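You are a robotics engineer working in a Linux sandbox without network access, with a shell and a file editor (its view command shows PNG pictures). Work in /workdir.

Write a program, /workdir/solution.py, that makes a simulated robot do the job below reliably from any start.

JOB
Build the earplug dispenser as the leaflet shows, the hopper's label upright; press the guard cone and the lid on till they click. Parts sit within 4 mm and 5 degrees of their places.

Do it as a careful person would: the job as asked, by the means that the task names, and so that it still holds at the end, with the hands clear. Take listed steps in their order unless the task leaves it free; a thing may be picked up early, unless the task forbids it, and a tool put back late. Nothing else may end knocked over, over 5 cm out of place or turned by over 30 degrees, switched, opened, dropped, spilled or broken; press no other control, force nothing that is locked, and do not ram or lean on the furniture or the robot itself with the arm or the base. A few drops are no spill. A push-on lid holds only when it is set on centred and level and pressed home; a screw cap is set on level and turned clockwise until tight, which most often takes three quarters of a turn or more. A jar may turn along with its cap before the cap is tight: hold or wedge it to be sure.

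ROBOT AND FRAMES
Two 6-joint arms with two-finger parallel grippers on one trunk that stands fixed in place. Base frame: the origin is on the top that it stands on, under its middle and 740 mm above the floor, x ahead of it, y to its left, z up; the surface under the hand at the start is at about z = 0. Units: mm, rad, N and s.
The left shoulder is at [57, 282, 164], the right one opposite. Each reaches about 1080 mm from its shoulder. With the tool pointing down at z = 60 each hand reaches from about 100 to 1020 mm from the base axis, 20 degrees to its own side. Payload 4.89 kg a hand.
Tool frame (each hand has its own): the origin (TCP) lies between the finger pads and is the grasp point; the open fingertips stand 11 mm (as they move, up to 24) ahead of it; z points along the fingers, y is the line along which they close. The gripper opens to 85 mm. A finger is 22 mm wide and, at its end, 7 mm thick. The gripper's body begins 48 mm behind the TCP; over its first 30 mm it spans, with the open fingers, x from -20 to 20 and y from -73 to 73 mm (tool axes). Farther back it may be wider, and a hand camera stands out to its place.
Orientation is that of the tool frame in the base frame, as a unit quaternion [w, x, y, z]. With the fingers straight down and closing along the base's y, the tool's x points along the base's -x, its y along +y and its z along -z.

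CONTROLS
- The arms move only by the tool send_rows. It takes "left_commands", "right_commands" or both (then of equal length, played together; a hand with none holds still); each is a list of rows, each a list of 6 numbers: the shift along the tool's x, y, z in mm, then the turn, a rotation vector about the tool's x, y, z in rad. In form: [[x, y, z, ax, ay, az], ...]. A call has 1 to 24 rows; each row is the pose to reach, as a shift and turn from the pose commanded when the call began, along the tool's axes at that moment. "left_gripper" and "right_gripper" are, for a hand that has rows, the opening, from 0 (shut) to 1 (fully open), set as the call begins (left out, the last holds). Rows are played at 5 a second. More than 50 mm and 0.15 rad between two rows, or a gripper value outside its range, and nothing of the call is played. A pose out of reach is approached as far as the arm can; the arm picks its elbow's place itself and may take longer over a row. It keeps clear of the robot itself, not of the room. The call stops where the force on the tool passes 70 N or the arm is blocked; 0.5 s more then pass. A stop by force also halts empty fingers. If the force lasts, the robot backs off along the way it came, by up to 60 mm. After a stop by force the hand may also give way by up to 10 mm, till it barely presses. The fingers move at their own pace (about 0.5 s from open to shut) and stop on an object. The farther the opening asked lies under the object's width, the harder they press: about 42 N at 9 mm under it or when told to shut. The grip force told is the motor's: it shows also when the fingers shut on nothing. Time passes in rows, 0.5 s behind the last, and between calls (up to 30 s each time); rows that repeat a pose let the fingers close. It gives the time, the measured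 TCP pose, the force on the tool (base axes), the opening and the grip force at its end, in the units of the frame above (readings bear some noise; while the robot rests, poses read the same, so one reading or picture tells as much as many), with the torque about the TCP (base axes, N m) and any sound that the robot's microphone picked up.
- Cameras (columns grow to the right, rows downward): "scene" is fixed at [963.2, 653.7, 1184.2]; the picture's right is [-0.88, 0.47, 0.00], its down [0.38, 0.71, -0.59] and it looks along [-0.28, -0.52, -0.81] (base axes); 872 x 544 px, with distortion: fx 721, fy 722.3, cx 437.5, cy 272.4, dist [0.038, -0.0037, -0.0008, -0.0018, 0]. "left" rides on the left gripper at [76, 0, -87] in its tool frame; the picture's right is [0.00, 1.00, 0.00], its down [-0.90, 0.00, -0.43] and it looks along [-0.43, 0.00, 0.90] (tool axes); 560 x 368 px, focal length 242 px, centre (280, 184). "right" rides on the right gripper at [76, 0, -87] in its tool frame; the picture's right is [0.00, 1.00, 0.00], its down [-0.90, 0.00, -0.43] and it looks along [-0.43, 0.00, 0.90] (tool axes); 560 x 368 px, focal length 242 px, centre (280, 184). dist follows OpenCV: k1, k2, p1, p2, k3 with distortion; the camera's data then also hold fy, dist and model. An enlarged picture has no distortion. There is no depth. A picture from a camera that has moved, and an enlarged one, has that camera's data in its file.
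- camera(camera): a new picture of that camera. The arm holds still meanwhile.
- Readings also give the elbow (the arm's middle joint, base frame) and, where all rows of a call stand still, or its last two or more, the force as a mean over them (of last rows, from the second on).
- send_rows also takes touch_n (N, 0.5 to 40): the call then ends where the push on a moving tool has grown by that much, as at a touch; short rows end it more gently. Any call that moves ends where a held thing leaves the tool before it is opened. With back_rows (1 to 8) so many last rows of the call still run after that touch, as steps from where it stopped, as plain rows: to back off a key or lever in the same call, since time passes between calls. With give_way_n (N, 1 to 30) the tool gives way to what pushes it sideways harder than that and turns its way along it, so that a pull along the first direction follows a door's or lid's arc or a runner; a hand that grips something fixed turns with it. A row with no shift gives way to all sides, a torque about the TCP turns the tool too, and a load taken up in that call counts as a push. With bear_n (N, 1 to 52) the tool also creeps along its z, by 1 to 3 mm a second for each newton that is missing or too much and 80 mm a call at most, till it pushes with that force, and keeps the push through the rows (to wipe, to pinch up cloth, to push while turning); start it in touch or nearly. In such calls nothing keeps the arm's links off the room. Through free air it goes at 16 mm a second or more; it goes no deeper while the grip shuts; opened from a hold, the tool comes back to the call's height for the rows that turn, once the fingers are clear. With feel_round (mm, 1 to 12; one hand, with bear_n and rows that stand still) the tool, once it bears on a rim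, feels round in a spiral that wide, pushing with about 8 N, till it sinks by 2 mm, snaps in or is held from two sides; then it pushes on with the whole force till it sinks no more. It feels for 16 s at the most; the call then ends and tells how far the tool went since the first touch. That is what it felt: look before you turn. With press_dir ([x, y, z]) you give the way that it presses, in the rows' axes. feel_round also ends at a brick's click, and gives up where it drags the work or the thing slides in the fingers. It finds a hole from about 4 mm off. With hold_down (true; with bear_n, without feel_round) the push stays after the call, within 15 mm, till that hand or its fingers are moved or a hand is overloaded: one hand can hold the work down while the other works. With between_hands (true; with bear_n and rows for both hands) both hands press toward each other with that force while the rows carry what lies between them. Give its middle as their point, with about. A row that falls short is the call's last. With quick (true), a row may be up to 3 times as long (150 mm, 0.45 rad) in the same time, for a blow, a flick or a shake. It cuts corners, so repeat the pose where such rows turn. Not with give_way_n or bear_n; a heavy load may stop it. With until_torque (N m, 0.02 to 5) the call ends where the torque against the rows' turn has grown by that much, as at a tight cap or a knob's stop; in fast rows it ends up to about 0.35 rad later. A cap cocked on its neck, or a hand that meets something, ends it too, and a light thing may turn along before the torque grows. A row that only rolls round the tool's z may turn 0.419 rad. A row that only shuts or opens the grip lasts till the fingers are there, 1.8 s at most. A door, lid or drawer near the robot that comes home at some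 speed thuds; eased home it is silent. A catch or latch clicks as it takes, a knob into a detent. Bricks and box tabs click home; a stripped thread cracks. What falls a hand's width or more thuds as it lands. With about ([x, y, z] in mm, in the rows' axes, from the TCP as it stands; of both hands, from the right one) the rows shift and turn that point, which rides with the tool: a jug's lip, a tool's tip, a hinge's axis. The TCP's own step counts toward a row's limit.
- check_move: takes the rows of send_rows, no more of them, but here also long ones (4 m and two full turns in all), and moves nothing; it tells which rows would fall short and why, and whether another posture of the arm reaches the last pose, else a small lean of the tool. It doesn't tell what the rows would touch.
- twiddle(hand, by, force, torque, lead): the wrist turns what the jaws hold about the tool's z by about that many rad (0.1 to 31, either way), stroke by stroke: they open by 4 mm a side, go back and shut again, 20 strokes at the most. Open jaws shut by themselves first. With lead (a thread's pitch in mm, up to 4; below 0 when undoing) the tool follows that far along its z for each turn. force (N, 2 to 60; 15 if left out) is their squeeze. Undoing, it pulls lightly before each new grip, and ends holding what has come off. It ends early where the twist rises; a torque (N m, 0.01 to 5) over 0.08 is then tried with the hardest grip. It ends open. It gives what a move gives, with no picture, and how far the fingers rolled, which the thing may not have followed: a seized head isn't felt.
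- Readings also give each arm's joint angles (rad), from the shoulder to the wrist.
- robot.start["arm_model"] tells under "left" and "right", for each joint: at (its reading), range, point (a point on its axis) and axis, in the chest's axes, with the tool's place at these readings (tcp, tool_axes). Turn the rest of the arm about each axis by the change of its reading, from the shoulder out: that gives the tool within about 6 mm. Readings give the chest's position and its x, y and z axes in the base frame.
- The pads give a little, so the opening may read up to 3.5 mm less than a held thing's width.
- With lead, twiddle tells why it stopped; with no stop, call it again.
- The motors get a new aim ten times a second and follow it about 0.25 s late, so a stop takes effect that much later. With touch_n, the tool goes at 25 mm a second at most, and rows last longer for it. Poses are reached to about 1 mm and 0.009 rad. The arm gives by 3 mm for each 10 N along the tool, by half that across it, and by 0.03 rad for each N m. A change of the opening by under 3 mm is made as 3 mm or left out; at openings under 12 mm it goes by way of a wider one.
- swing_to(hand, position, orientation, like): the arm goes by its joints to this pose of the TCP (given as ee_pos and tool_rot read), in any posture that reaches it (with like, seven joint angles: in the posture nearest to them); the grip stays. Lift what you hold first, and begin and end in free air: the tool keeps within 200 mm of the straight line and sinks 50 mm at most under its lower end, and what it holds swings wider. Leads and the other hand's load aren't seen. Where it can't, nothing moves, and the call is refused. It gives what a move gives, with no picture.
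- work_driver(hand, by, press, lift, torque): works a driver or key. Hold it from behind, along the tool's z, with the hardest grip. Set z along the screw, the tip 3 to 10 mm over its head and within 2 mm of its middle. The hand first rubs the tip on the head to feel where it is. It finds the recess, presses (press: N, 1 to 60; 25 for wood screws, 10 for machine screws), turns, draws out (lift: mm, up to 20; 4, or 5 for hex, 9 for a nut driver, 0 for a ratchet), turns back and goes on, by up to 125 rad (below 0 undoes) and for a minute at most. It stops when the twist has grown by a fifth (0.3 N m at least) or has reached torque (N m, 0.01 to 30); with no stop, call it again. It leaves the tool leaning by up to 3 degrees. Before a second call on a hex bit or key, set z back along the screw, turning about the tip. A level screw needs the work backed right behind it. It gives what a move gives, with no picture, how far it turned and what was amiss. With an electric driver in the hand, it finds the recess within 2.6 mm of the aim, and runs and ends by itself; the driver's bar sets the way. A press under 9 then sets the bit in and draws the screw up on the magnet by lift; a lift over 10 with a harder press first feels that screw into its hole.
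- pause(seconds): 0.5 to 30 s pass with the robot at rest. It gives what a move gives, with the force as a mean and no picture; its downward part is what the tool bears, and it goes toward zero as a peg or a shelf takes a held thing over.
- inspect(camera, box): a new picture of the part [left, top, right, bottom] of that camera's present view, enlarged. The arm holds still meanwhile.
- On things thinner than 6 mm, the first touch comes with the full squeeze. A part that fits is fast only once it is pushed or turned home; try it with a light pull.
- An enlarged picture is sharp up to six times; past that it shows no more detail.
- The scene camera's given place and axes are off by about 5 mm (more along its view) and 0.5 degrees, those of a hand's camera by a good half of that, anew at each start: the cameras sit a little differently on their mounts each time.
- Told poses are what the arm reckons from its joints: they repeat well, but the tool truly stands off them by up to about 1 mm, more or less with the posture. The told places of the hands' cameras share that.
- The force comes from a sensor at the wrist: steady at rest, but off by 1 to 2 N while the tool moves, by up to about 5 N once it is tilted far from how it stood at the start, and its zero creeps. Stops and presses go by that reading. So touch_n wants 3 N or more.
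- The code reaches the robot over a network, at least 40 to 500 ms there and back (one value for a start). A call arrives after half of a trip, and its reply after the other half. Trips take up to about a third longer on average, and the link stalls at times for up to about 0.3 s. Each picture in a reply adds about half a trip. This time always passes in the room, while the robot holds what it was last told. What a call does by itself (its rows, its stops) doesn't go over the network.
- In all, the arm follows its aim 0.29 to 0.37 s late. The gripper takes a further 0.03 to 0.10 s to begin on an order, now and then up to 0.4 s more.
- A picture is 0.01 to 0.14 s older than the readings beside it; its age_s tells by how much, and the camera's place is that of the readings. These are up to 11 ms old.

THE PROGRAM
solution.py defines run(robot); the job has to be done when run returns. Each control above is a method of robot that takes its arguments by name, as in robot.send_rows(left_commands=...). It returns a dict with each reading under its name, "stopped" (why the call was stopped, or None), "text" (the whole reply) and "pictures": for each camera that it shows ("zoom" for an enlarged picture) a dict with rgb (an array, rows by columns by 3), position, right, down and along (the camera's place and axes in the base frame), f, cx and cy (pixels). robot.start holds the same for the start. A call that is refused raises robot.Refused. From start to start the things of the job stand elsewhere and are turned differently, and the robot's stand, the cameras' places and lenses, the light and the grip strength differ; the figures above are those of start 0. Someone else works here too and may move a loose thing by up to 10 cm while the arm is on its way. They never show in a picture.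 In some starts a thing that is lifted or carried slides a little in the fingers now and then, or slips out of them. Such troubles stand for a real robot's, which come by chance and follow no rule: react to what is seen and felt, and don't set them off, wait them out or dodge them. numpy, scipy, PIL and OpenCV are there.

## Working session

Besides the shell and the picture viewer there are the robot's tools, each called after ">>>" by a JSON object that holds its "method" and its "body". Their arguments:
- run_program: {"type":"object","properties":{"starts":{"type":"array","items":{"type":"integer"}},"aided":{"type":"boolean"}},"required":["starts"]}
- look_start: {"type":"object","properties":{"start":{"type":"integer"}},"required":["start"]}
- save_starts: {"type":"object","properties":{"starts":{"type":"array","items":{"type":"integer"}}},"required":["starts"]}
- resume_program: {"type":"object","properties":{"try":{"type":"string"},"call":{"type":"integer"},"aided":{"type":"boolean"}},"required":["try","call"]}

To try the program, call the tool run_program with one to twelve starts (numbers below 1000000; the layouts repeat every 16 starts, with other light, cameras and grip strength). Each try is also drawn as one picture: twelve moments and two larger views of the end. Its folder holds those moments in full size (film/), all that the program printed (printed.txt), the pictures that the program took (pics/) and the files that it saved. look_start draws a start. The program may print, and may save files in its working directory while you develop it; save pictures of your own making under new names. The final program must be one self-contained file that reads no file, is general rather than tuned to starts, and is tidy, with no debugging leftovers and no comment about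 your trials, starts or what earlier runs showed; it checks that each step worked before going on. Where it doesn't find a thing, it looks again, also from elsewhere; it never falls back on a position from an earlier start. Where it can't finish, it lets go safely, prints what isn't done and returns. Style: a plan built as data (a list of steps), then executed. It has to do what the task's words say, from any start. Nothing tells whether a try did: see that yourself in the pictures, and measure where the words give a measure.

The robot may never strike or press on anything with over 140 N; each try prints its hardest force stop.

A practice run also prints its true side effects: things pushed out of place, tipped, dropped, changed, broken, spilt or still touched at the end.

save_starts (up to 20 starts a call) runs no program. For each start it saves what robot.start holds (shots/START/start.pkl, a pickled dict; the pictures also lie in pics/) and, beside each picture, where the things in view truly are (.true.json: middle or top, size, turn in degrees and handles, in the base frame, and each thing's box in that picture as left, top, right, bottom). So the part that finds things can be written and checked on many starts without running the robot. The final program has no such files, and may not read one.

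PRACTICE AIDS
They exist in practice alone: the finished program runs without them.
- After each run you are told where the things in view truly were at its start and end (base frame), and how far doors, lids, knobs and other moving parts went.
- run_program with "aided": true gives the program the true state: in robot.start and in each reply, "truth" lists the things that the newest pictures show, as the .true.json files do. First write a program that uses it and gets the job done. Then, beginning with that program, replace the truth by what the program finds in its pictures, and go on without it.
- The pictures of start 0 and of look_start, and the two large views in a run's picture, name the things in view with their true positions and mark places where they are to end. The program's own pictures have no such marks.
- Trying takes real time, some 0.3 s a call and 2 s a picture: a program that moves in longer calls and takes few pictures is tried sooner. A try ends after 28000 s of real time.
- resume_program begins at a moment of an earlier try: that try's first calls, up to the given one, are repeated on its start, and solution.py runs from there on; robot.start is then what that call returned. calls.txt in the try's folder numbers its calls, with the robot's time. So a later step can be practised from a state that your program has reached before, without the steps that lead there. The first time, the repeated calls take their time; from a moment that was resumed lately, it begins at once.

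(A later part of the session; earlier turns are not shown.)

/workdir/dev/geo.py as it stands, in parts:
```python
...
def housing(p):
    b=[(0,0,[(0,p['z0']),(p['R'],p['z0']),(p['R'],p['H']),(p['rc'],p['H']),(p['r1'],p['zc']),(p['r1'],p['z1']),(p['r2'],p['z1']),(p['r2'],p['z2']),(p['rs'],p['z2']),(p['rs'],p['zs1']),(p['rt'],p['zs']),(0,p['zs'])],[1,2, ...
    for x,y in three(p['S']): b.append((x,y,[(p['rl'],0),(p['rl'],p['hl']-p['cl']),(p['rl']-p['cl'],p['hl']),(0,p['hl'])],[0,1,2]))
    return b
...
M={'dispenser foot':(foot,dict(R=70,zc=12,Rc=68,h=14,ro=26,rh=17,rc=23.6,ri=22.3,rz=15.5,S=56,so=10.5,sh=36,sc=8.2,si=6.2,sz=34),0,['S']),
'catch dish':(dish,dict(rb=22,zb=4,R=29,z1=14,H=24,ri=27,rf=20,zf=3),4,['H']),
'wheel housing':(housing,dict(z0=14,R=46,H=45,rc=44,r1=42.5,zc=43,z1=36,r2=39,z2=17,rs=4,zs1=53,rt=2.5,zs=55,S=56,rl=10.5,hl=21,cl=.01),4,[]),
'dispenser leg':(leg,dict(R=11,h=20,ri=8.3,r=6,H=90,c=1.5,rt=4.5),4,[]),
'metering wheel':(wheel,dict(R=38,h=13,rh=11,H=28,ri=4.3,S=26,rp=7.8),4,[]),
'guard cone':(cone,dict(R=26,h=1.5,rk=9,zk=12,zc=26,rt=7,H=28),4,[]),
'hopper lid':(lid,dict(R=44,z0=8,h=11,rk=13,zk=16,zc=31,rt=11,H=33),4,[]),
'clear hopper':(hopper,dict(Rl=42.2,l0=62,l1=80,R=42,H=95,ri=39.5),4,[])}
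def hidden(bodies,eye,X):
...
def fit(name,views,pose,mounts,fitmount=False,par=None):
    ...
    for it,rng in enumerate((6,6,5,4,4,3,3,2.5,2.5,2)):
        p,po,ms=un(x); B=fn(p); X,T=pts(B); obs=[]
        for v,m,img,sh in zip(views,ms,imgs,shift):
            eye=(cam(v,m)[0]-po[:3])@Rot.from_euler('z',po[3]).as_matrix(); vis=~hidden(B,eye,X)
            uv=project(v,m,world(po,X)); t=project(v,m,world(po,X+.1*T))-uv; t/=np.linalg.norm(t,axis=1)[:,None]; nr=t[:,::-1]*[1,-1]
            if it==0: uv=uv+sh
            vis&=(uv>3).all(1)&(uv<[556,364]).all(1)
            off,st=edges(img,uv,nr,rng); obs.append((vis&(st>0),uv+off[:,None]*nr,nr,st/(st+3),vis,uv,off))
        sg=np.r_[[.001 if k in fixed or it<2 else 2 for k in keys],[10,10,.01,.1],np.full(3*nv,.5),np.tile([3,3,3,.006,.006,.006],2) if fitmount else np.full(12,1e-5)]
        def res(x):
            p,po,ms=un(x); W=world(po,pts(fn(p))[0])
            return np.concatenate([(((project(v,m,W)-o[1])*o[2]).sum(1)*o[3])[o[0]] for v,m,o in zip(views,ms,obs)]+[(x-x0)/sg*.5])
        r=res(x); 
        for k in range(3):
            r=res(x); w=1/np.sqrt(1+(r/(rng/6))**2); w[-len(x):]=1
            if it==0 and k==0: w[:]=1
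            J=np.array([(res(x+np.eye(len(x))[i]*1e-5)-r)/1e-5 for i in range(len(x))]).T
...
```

View /workdir/view/a.png

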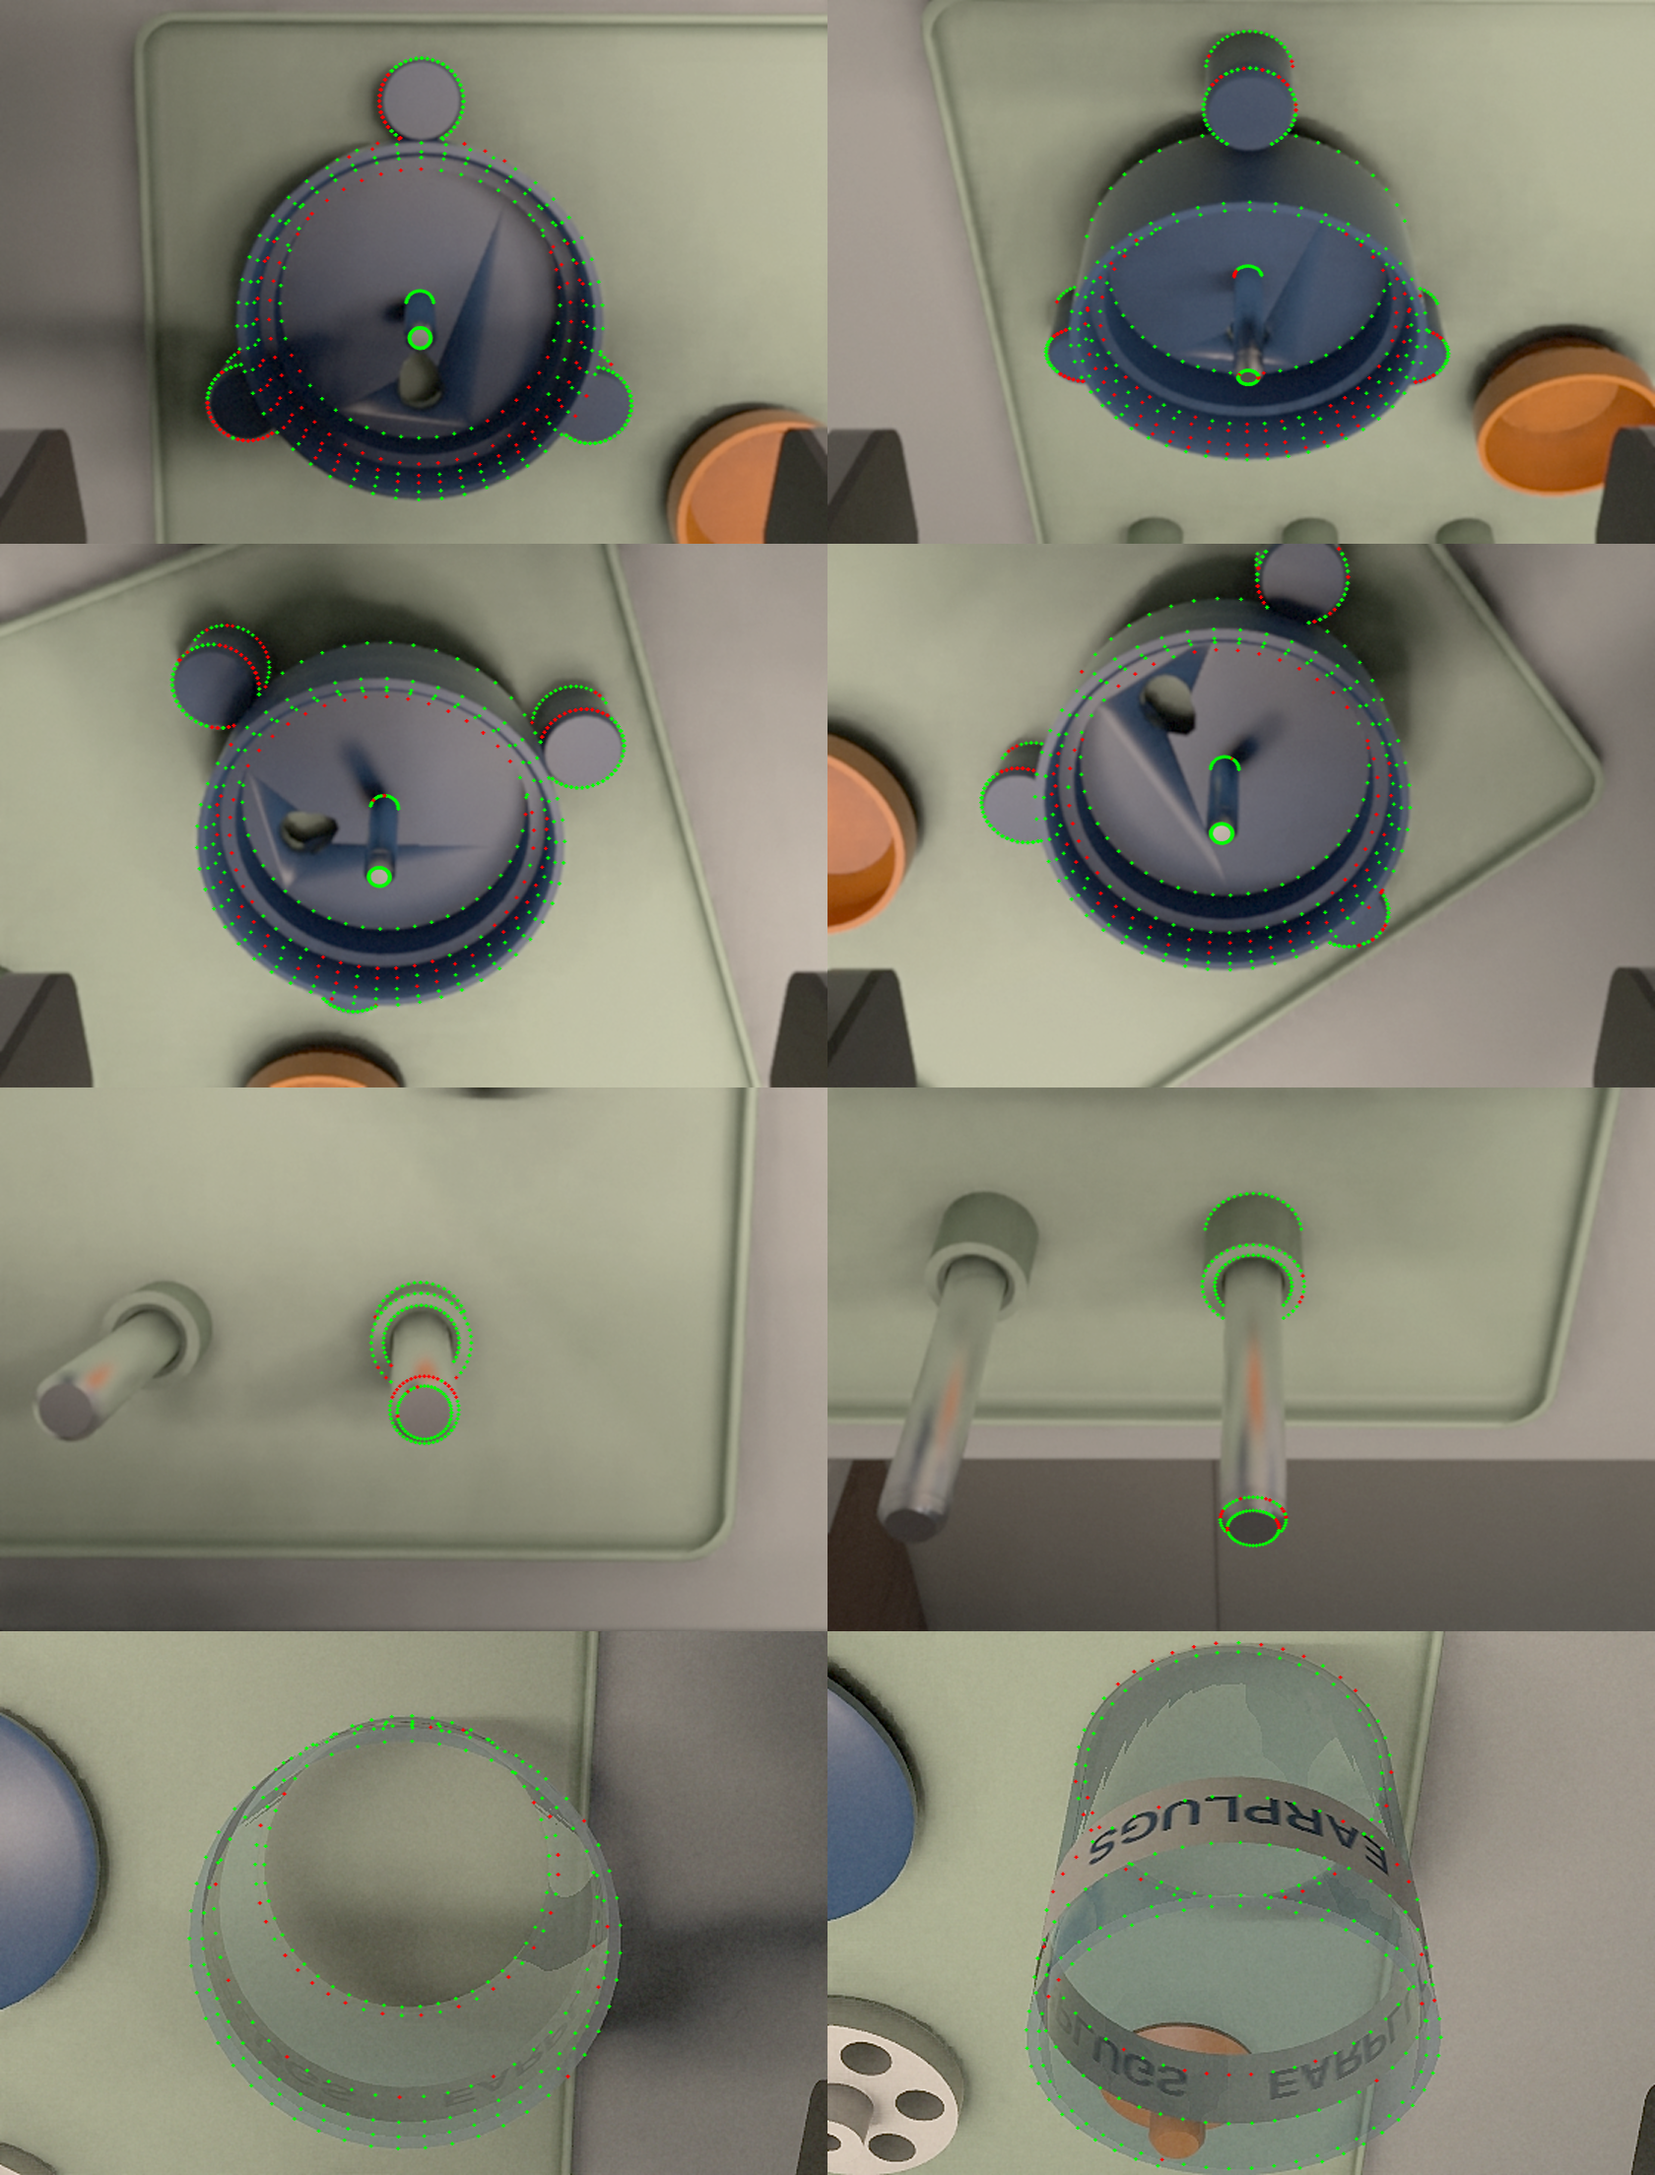

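```bash
cd /workdir; rm dev/mo14.pkl; python3 - <<'EOF'
s=open('dev/geo.py').read()
s=s.replace("0,['S']","0,['S','sh']")
s=s.replace("dict(z0=14,R=46,H=45,rc=44,r1=42.5,zc=43,z1=36,r2=39,z2=17,rs=4,zs1=53,rt=2.5,zs=55,S=56,rl=10.5,hl=21,cl=.01),4,[]","dict(z0=13,R=46,H=44,rc=43.8,r1=42.4,zc=42,z1=31,r2=39,z2=16,rs=4,zs1=53,rt=2.5,zs=55,S=56,rl=11,hl=22,cl=1,cz=2),4,['zs']").replace("(p['rl'],p['hl']-p['cl'])","(p['rl'],p['hl']-p['cz'])")
s=s.replace("c=1.5,rt=4.5),4,[]","c=1.5,rt=4.5),4,['H']").replace("rp=7.8),4,[]","rp=7.8),4,['H']").replace("dict(R=26,h=1.5,rk=9,zk=12,zc=26,rt=7,H=28),4,[]","dict(R=27,h=2,rk=9,zk=12,zc=25,rt=7,H=28),4,['H']")
s=s.replace("dict(R=44,z0=8,h=11,rk=13,zk=16,zc=31,rt=11,H=33),4,[]","dict(R=44,z0=7,h=11,rk=13,zk=13,zc=30,rt=11,H=33),4,['H']").replace("l0=62,l1=80,R=42,H=95,ri=39.5),4,[]","l0=65,l1=80,R=42,H=95,ri=39.5),4,['H']").replace("dict(rb=22,zb=4,R=29,z1=14,H=24,ri=27,rf=20,zf=3)","dict(rb=21,zb=4,R=29,z1=13,H=24,ri=27,rf=20,zf=4)")
s=s.replace("[10,10,.01,.1]","[10,10,.01 if fitmount else 2,.1]")
open('dev/geo.py','w').write(s)
EOF
python3 dev/geo.py | grep -v shifts; python3 -c "
import cv2,numpy as np
cv2.imwrite('view/a.png',cv2.imread('view/fit_housing.png')[:552])"
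```

```text
dispenser foot {'R': 69.92, 'zc': 11.82, 'Rc': 68.06, 'h': 14.26, 'ro': 25.99, 'rh': 17.43, 'rc': 23.64, 'ri': 22.35, 'rz': 16.46, 'S': 56.0, 'so': 10.49, 'sh': 36.0, 'sc': 8.13, 'si': 6.14, 'sz': 33.93} [513.55 -44.62   0.    -2.57] rms 0.13222385615275511
  mounts [ 1.5658e+00  5.3200e-01  2.7522e+00 -2.3000e-03  5.2000e-03 -1.0000e-04
 -1.2301e+00  8.4820e-01  7.0040e-01  8.0000e-04 -2.6000e-03  2.4000e-03]
catch dish {'rb': 21.16, 'zb': 4.0, 'R': 29.06, 'z1': 12.91, 'H': 24.0, 'ri': 26.92, 'rf': 20.05, 'zf': 4.0} [ 567.67 -242.98    3.97    1.57] rms 0.07542810652340357
wheel housing {'z0': 12.88, 'R': 46.11, 'H': 43.74, 'rc': 43.97, 'r1': 42.69, 'zc': 42.26, 'z1': 29.82, 'r2': 38.97, 'z2': 16.32, 'rs': 3.96, 'zs1': 53.0, 'rt': 2.53, 'zs': 55.0, 'S': 56.06, 'rl': 11.14, 'hl': 21.72, 'cl': 1.22, 'cz': 2.58} [ 507.16 -344.57    3.75    1.56] rms 0.1647419324250637
dispenser leg {'R': 11.03, 'h': 19.83, 'ri': 8.36, 'r': 5.82, 'H': 90.0, 'c': 2.01, 'rt': 4.53} [ 652.65 -260.46    3.88    1.57] rms 0.16976930905898602
metering wheel {'R': 38.05, 'h': 13.0, 'rh': 11.02, 'H': 28.0, 'ri': 4.44, 'S': 26.02, 'rp': 7.89} [593.84 181.71   3.85   1.55] rms 0.06442173330368825
guard cone {'R': 27.05, 'h': 1.96, 'rk': 9.02, 'zk': 11.97, 'zc': 25.09, 'rt': 7.02, 'H': 28.0} [596.18 291.66   3.74   1.55] rms 0.08698559034470005
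hopper lid {'R': 43.98, 'z0': 6.96, 'h': 11.02, 'rk': 13.0, 'zk': 13.05, 'zc': 30.19, 'rt': 11.0, 'H': 33.0} [473.93 183.21   3.9    1.55] rms 0.07427403950875891
clear hopper {'Rl': 42.41, 'l0': 64.75, 'l1': 79.96, 'R': 42.07, 'H': 95.0, 'ri': 39.55} [477.56 310.3    3.46  -1.61] rms 0.1382686019802182
```

View /workdir/view/a.png

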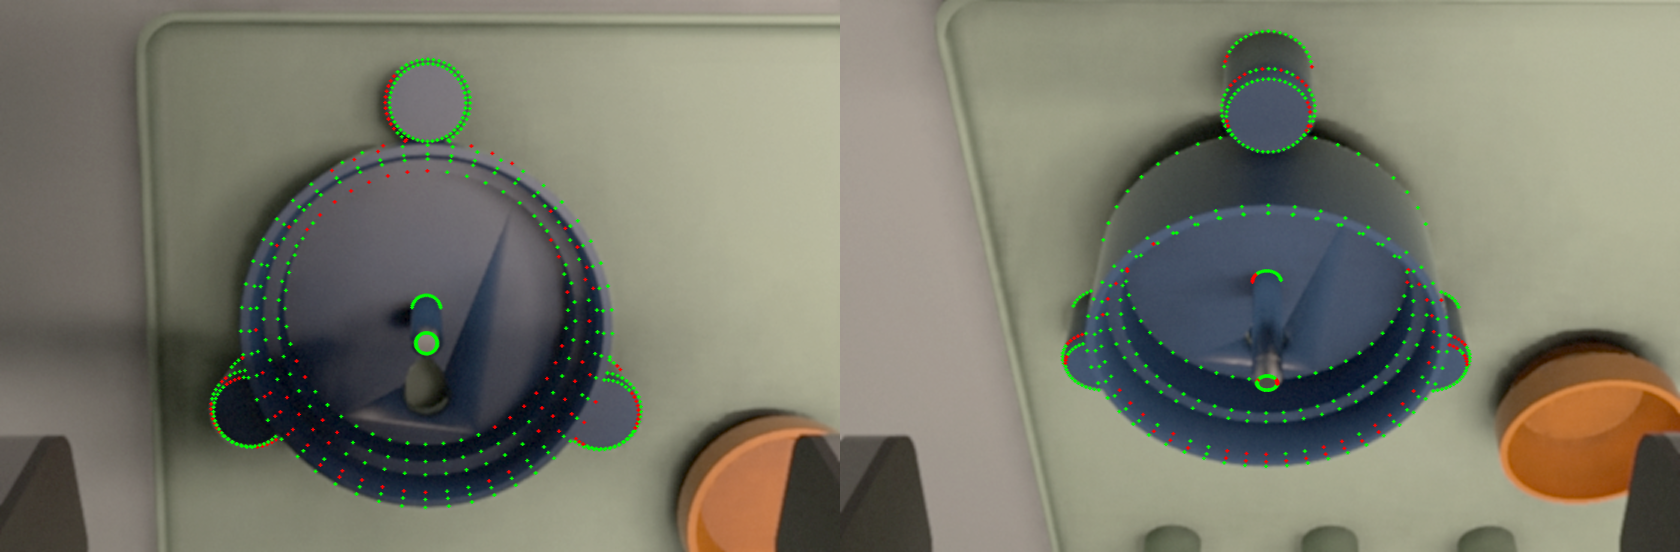

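```bash
cd /workdir; cat > dev/clear.py <<'EOF'
import numpy as np, json, pickle
from scipy.spatial.transform import Rotation as Rot
def ik(h,p):
    s=1 if h=='right' else -1
    d=np.array([p[0]-60,s*p[1]+420]); L=np.hypot(*d); q1=np.arctan2(d[1],d[0])-np.arcsin(133/L)
    r=np.sqrt(L*L-133**2)-100; z=p[2]+242-164; D=np.hypot(r,z)
    q2=np.arctan2(r,z)-np.arccos((425**2+D*D-392**2)/(2*425*D))
    u=np.array([np.cos(q1),np.sin(q1),0]); n=np.array([-np.sin(q1),np.cos(q1),0])
    a=np.array([60,-420,164])+138*n; b=a+425*(np.sin(q2)*u+[0,0,np.cos(q2)])
    a[1]*=s; b[1]*=s
    return q1,q2,a,b
def clear(h,p,lf):
    q1,q2,a,b=ik(h,p); y=np.radians(lf[2]); u=np.array([np.cos(y),np.sin(y),0]); n=np.array([np.sin(y),-np.cos(y),0])
    E=np.array([lf[0],lf[1],265])-38*n+np.linspace(-210,210,43)[:,None]*u
    A=a+np.linspace(0,1,44)[:,None]*(b-a)
    return np.linalg.norm(E[:,None]-A[None],axis=2).min()-55
print(ik('right',[522.6,-204,293.6])[:2], ik('left',[660.8,273.7,250.3])[:2])
for i in range(16):
    T=json.load(open(f'shots/{i}/pics/000_scene.true.json'))['things']; d={t['name']:t for t in T}
    if i==14: lf=(237,-30,97)
    elif 'leaflet' not in d: continue
    else: lf=(*d['leaflet']['centre'][:2],d['leaflet']['yaw'])
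    f=np.array(d['dispenser foot']['centre'],float); l=np.array(d['dispenser leg']['centre'],float)
    print(i,lf,f[:2],'R dish',round(clear('right',[*f[:2],40],lf)),'R leg',round(clear('right',[f[0]+56,f[1],95],lf)),'R legpick',round(clear('right',[*l[:2],85],lf)),'R look',round(clear('right',[f[0]+60,f[1],200],lf)),'L wheel',round(clear('left',[*f[:2],130],lf)),'L look',round(clear('left',[f[0]+60,f[1],200],lf)),'Lpick',round(clear('left',[*d['metering wheel']['centre'][:2],35],lf)))
EOF
python3 dev/clear.py
```

```text
(np.float64(0.1732932193981669), np.float64(0.01074473493723993)) (np.float64(0.022079590583296255), np.float64(0.2862701933296913))
0 (189.0, -82.0, 87.0) [502. -23.] R dish 41 R leg 34 R legpick 5 R look 46 L wheel 137 L look 125 Lpick 113
1 (216.0, -62.0, 80.0) [628. -88.] R dish -1 R leg -9 R legpick -15 R look 2 L wheel 88 L look 60 Lpick 105
3 (195.0, -71.0, 80.0) [534. -94.] R dish 8 R leg 2 R legpick -31 R look 15 L wheel 123 L look 106 Lpick 111
4 (206.0, 94.0, 95.0) [604.  29.] R dish 97 R leg 89 R legpick 132 R look 103 L wheel 35 L look 21 Lpick 8
5 (219.0, 49.0, 91.0) [505. -35.] R dish 112 R leg 107 R legpick 92 R look 124 L wheel 91 L look 79 Lpick 39
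6 (189.0, 37.0, 99.0) [471.  70.] R dish 106 R leg 99 R legpick 89 R look 117 L wheel 53 L look 43 Lpick -7
7 (213.0, -100.0, 80.0) [523. -30.] R dish 37 R leg 30 R legpick -7 R look 41 L wheel 170 L look 156 Lpick 142
8 (214.0, 47.0, 97.0) [545.   8.] R dish 103 R leg 95 R legpick 98 R look 113 L wheel 54 L look 42 Lpick 5
9 (215.0, -15.0, 98.0) [608. -22.] R dish 63 R leg 53 R legpick 62 R look 67 L wheel 51 L look 36 Lpick 51
10 (224.0, -101.0, 83.0) [595. -38.] R dish 32 R leg 24 R legpick 18 R look 36 L wheel 138 L look 120 Lpick 140
11 (210.0, 22.0, 91.0) [526. -32.] R dish 84 R leg 78 R legpick 66 R look 94 L wheel 80 L look 66 Lpick 30
12 (230.0, -71.0, 82.0) [505.  12.] R dish 62 R leg 54 R legpick 22 R look 66 L wheel 173 L look 160 Lpick 124
13 (199.0, -21.0, 79.0) [523. -95.] R dish 29 R leg 25 R legpick 11 R look 38 L wheel 112 L look 95 Lpick 80
14 (237, -30, 97) [513. -45.] R dish 114 R leg 107 R legpick 64 R look 124 L wheel 110 L look 96 Lpick 74
```

```bash
cd /workdir; cat >> dev/clear.py <<'EOF'
print()
def worst(h,p,tilt):
    t=np.radians(tilt); s=1 if h=='right' else -1
    q=np.array([p[0]-242*np.sin(t),p[1],p[2]-242*(1-np.cos(t))])
    return min(clear(h,q,(187,s*cy,90+s*dy)) for cy in(-105,-70,-30) for dy in (-11,11))-2
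for nm,p in (('leg',(652,-260,80)),('leg',(613,-438,80)),('leg',(634,-380,80)),('leg',(590,-173,80)),('dish',(567,-243,25)),('dishplace',(630,-90,40)),('legplace',(686,-90,90)),('housing',(630,-90,140)),('wheel',(620,-250,38)),('cone',(600,-350,38)),('hopper',(516,-306,100)),('look',(650,-300,200)),('look',(650,-300,300))):
    print(nm,p,[round(worst('right',p,t)) for t in (0,10,15,20,25,30,35)])
EOF
python3 dev/clear.py | tail -13
```

```text
leg (652, -260, 80) [-44, -36, -33, -30, -27, -25, -24]
leg (613, -438, 80) [-40, -45, -47, -48, -48, -48, -47]
leg (634, -380, 80) [-48, -51, -50, -49, -49, -48, -48]
leg (590, -173, 80) [-20, -10, -5, -1, 3, 6, 8]
dish (567, -243, 25) [-35, -27, -24, -21, -19, -18, -18]
dishplace (630, -90, 40) [-31, -20, -15, -11, -7, -5, -3]
legplace (686, -90, 90) [-39, -27, -22, -17, -13, -9, -6]
housing (630, -90, 140) [-15, -3, 3, 8, 12, 17, 20]
wheel (620, -250, 38) [-43, -36, -33, -30, -28, -27, -26]
cone (600, -350, 38) [-53, -51, -49, -48, -47, -46, -47]
hopper (516, -306, 100) [-21, -13, -10, -7, -4, -2, -1]
look (650, -300, 200) [-36, -27, -23, -19, -16, -13, -11]
look (650, -300, 300) [-31, -22, -17, -13, -9, -5, -2]
```

```bash
cd /workdir; cat > dev/clear2.py <<'EOF'
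import numpy as np, json
exec(open('dev/clear.py').read().split("print(ik")[0])
def ik2(h,p,zdir):
    s=1 if h=='right' else -1
    p=np.array(p,float)*[1,s,1]; zd=np.array(zdir)*[1,s,1]
    w=p-242*zd
    d=w[:2]-[60,-420]; L=np.hypot(*d); q1=np.arctan2(d[1],d[0])-np.arcsin(133/L)
    u=np.array([np.cos(q1),np.sin(q1),0]); n=np.array([-np.sin(q1),np.cos(q1),0])
    k=np.cross(zd,n); k/=np.linalg.norm(k); k*=np.sign(k@u)
    w1=w-100*k-[60,-420,164]; r=w1@u; z=w1[2]; D=np.hypot(r,z)
    q2=np.arctan2(r,z)-np.arccos((425**2+D*D-392**2)/(2*425*D))
    a=np.array([60,-420,164])+138*n; b=a+425*(np.sin(q2)*u+[0,0,np.cos(q2)])
    a[1]*=s; b[1]*=s
    return q1,q2,a,b
def cl(h,p,zd,lf):
    q1,q2,a,b=ik2(h,p,zd); y=np.radians(lf[2]); u=np.array([np.cos(y),np.sin(y),0]); n=np.array([np.sin(y),-np.cos(y),0])
    E=np.array([lf[0],lf[1],265])-38*n+np.linspace(-210,210,43)[:,None]*u
    A=a+np.linspace(0,1,44)[:,None]*(b-a)
    return np.linalg.norm(E[:,None]-A[None],axis=2).min()-57
def zd(t,az): t,az=np.radians([t,az]); return [np.sin(t)*np.cos(az),np.sin(t)*np.sin(az),-np.cos(t)]
print(ik2('right',[480.3,-70.1,301.5],zd(60,180))[:2])
for nm,p,lf in (('3',(613,-438,80),(195,-71,80)),('3',(606,-318,80),(195,-71,80)),('3 dish',(521,-305,25),(195,-71,80)),('3 hous',(466,-411,50),(195,-71,80)),('1',(597,-468,80),(216,-62,80)),('1 place',(680,-88,90),(216,-62,80)),('6 wheel',(577,-286,35),(189,-37,81)),('6 cone',(520,-385,35),(189,-37,81))):
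    print(nm,p,'vertical',round(cl('right',p,zd(0,0),lf)))
    for t in (15,30,45): print('   tilt',t,[(az,round(cl('right',p,zd(t,az),lf))) for az in (0,-30,-60,-90,-120,-180,90,45)])
EOF
python3 dev/clear2.py
```

```text
(np.float64(0.32141070663087723), np.float64(0.6712421895712226))
3 (613, -438, 80) vertical -31
   tilt 15 [(0, -31), (-30, -35), (-60, -37), (-90, -38), (-120, -38), (-180, -27), (90, -18), (45, -23)]
   tilt 30 [(0, -26), (-30, -36), (-60, -38), (-90, -39), (-120, -42), (-180, -19), (90, -2), (45, -8)]
   tilt 45 [(0, -10), (-30, -36), (-60, -42), (-90, -41), (-120, -45), (-180, -7), (90, 13), (45, 10)]
3 (606, -318, 80) vertical -34
   tilt 15 [(0, -30), (-30, -25), (-60, -24), (-90, -27), (-120, -33), (-180, -41), (90, -38), (45, -36)]
   tilt 30 [(0, -33), (-30, -21), (-60, -16), (-90, -22), (-120, -36), (-180, -40), (90, -30), (45, -34)]
   tilt 45 [(0, -41), (-30, -28), (-60, -15), (-90, -21), (-120, -44), (-180, -27), (90, -15), (45, -20)]
3 dish (521, -305, 25) vertical -27
   tilt 15 [(0, -26), (-30, -19), (-60, -15), (-90, -17), (-120, -23), (-180, -35), (90, -36), (45, -34)]
   tilt 30 [(0, -36), (-30, -20), (-60, -8), (-90, -11), (-120, -24), (-180, -44), (90, -30), (45, -32)]
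   tilt 45 [(0, -37), (-30, -32), (-60, -9), (-90, -10), (-120, -31), (-180, -39), (90, -13), (45, -6)]
3 hous (466, -411, 50) vertical -34
   tilt 15 [(0, -34), (-30, -31), (-60, -26), (-90, -25), (-120, -28), (-180, -35), (90, -28), (45, -31)]
   tilt 30 [(0, -26), (-30, -33), (-60, -20), (-90, -16), (-120, -25), (-180, -34), (90, -10), (45, -12)]
   tilt 45 [(0, 17), (-30, -35), (-60, -24), (-90, -13), (-120, -28), (-180, -28), (90, 12), (45, 18)]
1 (597, -468, 80) vertical -18
   tilt 15 [(0, -17), (-30, -19), (-60, -20), (-90, -21), (-120, -22), (-180, -18), (90, -10), (45, -13)]
   tilt 30 [(0, -14), (-30, -20), (-60, -19), (-90, -20), (-120, -25), (-180, -15), (90, 3), (45, -1)]
   tilt 45 [(0, 0), (-30, -22), (-60, -23), (-90, -21), (-120, -30), (-180, -7), (90, 18), (45, 16)]
1 place (680, -88, 90) vertical -10
   tilt 15 [(0, 3), (-30, 4), (-60, 0), (-90, -9), (-120, -19), (-180, -31), (90, -16), (45, -5)]
   tilt 30 [(0, 8), (-30, 12), (-60, 6), (-90, -12), (-120, -37), (-180, -54), (90, -24), (45, -8)]
   tilt 45 [(0, 3), (-30, 13), (-60, 8), (-90, -22), (-120, -44), (-180, -17), (90, -32), (45, -22)]
6 wheel (577, -286, 35) vertical -9
   tilt 15 [(0, -8), (-30, -6), (-60, -6), (-90, -8), (-120, -11), (-180, -12), (90, -8), (45, -8)]
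   tilt 30 [(0, -11), (-30, -7), (-60, -4), (-90, -8), (-120, -17), (-180, -13), (90, 0), (45, -4)]
   tilt 45 [(0, -13), (-30, -18), (-60, -8), (-90, -13), (-120, -27), (-180, -8), (90, 12), (45, 12)]
6 cone (520, -385, 35) vertical -5
   tilt 15 [(0, -4), (-30, -6), (-60, -6), (-90, -7), (-120, -8), (-180, -5), (90, 3), (45, 1)]
   tilt 30 [(0, 1), (-30, -8), (-60, -6), (-90, -6), (-120, -10), (-180, -3), (90, 17), (45, 16)]
   tilt 45 [(0, 22), (-30, -11), (-60, -12), (-90, -8), (-120, -15), (-180, 3), (90, 34), (45, 41)]
```

```bash
cd /workdir; python3 -c "
import pickle,numpy as np
from scipy.spatial.transform import Rotation as Rot
np.set_printoptions(suppress=True,linewidth=200)
for i in range(16):
    s=pickle.load(open(f'shots/{i}/start.pkl','rb')); o=[]
    for h in ('left','right'):
        q=s[h+'_tool_rot']; R=Rot.from_quat([*q[1:],q[0]]).as_matrix(); p=s['pictures'][h]
        o+=[np.round(R.T@(p['position']-s[h+'_ee_pos']),1),np.round(R.T@p['along'],4),np.round(R.T@p['right'],4)[[0,2]]]
    print(i,*o)
"
```

```text
0 [ 77.    0.7 -87. ] [-0.4293  0.0004  0.9032] [0.001 0.   ] [ 76.3   0.2 -87. ] [-0.43    0.0009  0.9028] [ 0.0005 -0.0008]
1 [ 75.8  -1.2 -87.2] [-0.429  -0.0001  0.9033] [0.0002 0.0002] [ 76.3   0.2 -87.3] [-0.4306  0.0004  0.9025] [ 0.0004 -0.0002]
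2 [ 76.8  -0.7 -86.9] [-0.4301  0.0002  0.9028] [ 0.0002 -0.0001] [ 76.3  -0.1 -86.9] [-0.4292  0.0012  0.9032] [ 0.0003 -0.0011]
3 [ 76.3   0.7 -87.1] [-0.4281  0.0012  0.9038] [-0.0004 -0.0016] [ 76.7  -0.3 -86.9] [-0.4302  0.0002  0.9027] [-0.0015 -0.001 ]
4 [ 76.6  -1.1 -86.8] [-0.4304 -0.0003  0.9026] [0.0007 0.0007] [ 76.3  -0.2 -87. ] [-0.43   -0.0002  0.9028] [0.0006 0.0005]
5 [ 76.9  -0.5 -86.7] [-0.4301  0.0014  0.9028] [ 0.001  -0.0011] [ 76.2  -0.2 -87. ] [-0.4306  0.0005  0.9025] [ 0.0005 -0.0003]
6 [ 75.1  -0.4 -86.9] [-0.43    0.0002  0.9028] [0.0014 0.0004] [ 76.3   0.4 -86.9] [-0.4301 -0.0004  0.9028] [0.0004 0.0006]
7 [ 76.7  -0.7 -86.9] [-0.4323 -0.0017  0.9017] [-0.0016  0.0011] [ 76.3   0.1 -87.2] [-0.4319 -0.003   0.9019] [-0.0021  0.0023]
8 [ 77.4   0.6 -87.2] [-0.4316  0.0006  0.9021] [ 0.0012 -0.0002] [ 76.6   0.1 -87. ] [-0.4321 -0.0006  0.9019] [0.0012 0.0013]
9 [ 77.1   0.  -87.1] [-0.4309 -0.0005  0.9024] [0.0017 0.0013] [ 76.1  -0.2 -87.1] [-0.4297  0.0002  0.903 ] [0.0019 0.0007]
10 [ 75.7  -0.7 -87.2] [-0.43    0.0021  0.9028] [ 0.0006 -0.002 ] [ 76.1   0.1 -87. ] [-0.4299  0.001   0.9029] [-0.     -0.0012]
11 [ 76.7   0.9 -87. ] [-0.4294  0.0008  0.9031] [ 0.0008 -0.0005] [ 76.4   0.1 -87.2] [-0.4289  0.0004  0.9034] [0.0014 0.0002]
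12 [ 75.7  -0.8 -86.9] [-0.4307 -0.0005  0.9026] [0.0018 0.0014] [ 76.2  -0.1 -87. ] [-0.4305 -0.0011  0.9026] [0.0017 0.002 ]
13 [ 75.4  -0.1 -86.8] [-0.4315 -0.0002  0.9021] [-0.0015 -0.0004] [ 76.3  -0.1 -86.9] [-0.4321  0.0005  0.9018] [-0.0011 -0.0011]
14 [ 75.4   0.1 -87.3] [-0.4296 -0.0013  0.9031] [-0.0015  0.0007] [ 76.3  -0.2 -87. ] [-0.4307 -0.0003  0.9025] [-0.0014 -0.0004]
15 [ 76.9   0.9 -86.8] [-0.4303 -0.0005  0.9026] [0.0002 0.0007] [ 76.3   0.  -87.1] [-0.4301 -0.0007  0.9029] [0.0004 0.001 ]
```

```bash
cd /workdir; cat > dev/v2.py <<'EOF'
import sys; sys.path.insert(0,'dev')
from geo import *
D,T=pickle.load(open('runs/005_start14/views.pkl','rb'))
for mode in ('told','tool'):
    if mode=='tool':
        for n in D:
            for v in D[n]: v['pic']['position']=v['p']+v['R']@[76.3,0,-87]
    mo={'left':np.zeros(6),'right':np.zeros(6)}
    for n in ('dispenser foot','metering wheel','hopper lid'):
        t=T[n]; po=np.r_[t['centre'][:2],M[n][2],np.radians(t['yaw'])]
        p,po,m=fit(n,D[n],po,mo,n=='dispenser foot')
        if n=='dispenser foot': mo=m
EOF
python3 dev/v2.py | grep shifts
```

```text
  view shifts [[0.02, 0.31, 0.03], [0.18, 0.19, 0.01], [-0.25, 0.36, 0.19], [-0.01, -0.28, -0.01], [0.1, -0.38, -0.1], [-0.07, -0.18, -0.1], [-0.35, -0.4, 0.19], [-0.3, -0.22, -0.15], [0.26, 0.01, -0.02], [0.17, 0.23, -0.1], [0.24, 0.43, -0.02], [0.02, -0.03, 0.18]]
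  view shifts [[-0.37, -0.07, -0.08], [-0.17, -0.34, -0.04], [-0.16, -0.03, -0.05], [-0.14, 0.08, -0.01], [-0.21, -0.09, -0.06], [-0.31, 0.07, -0.02]]
  view shifts [[-0.39, -0.25, 0.15], [-0.01, -0.22, 0.11], [-0.32, 0.15, -0.02], [-0.01, 0.01, -0.14], [-0.22, 0.05, -0.11], [-0.15, 0.23, 0.0]]
  view shifts [[0.13, -0.02, -0.13], [0.02, 0.05, -0.12], [-0.01, 0.12, 0.1], [0.06, -0.01, -0.05], [-0.04, -0.21, 0.04], [-0.2, 0.09, 0.18], [-0.14, 0.03, -0.14], [-0.03, 0.0, 0.3], [-0.07, 0.01, -0.06], [0.07, 0.06, 0.01], [0.2, -0.2, 0.03], [-0.0, 0.11, -0.05]]
  view shifts [[-0.13, -0.04, -0.01], [0.37, -0.29, 0.25], [0.06, -0.09, 0.11], [0.18, 0.16, -0.32], [-0.13, -0.11, -0.19], [0.15, -0.08, -0.12]]
  view shifts [[0.17, 0.11, -0.09], [0.24, -0.15, 0.09], [-0.21, 0.03, -0.01], [-0.15, -0.27, 0.05], [0.15, 0.15, 0.0], [0.33, 0.28, -0.01]]
```

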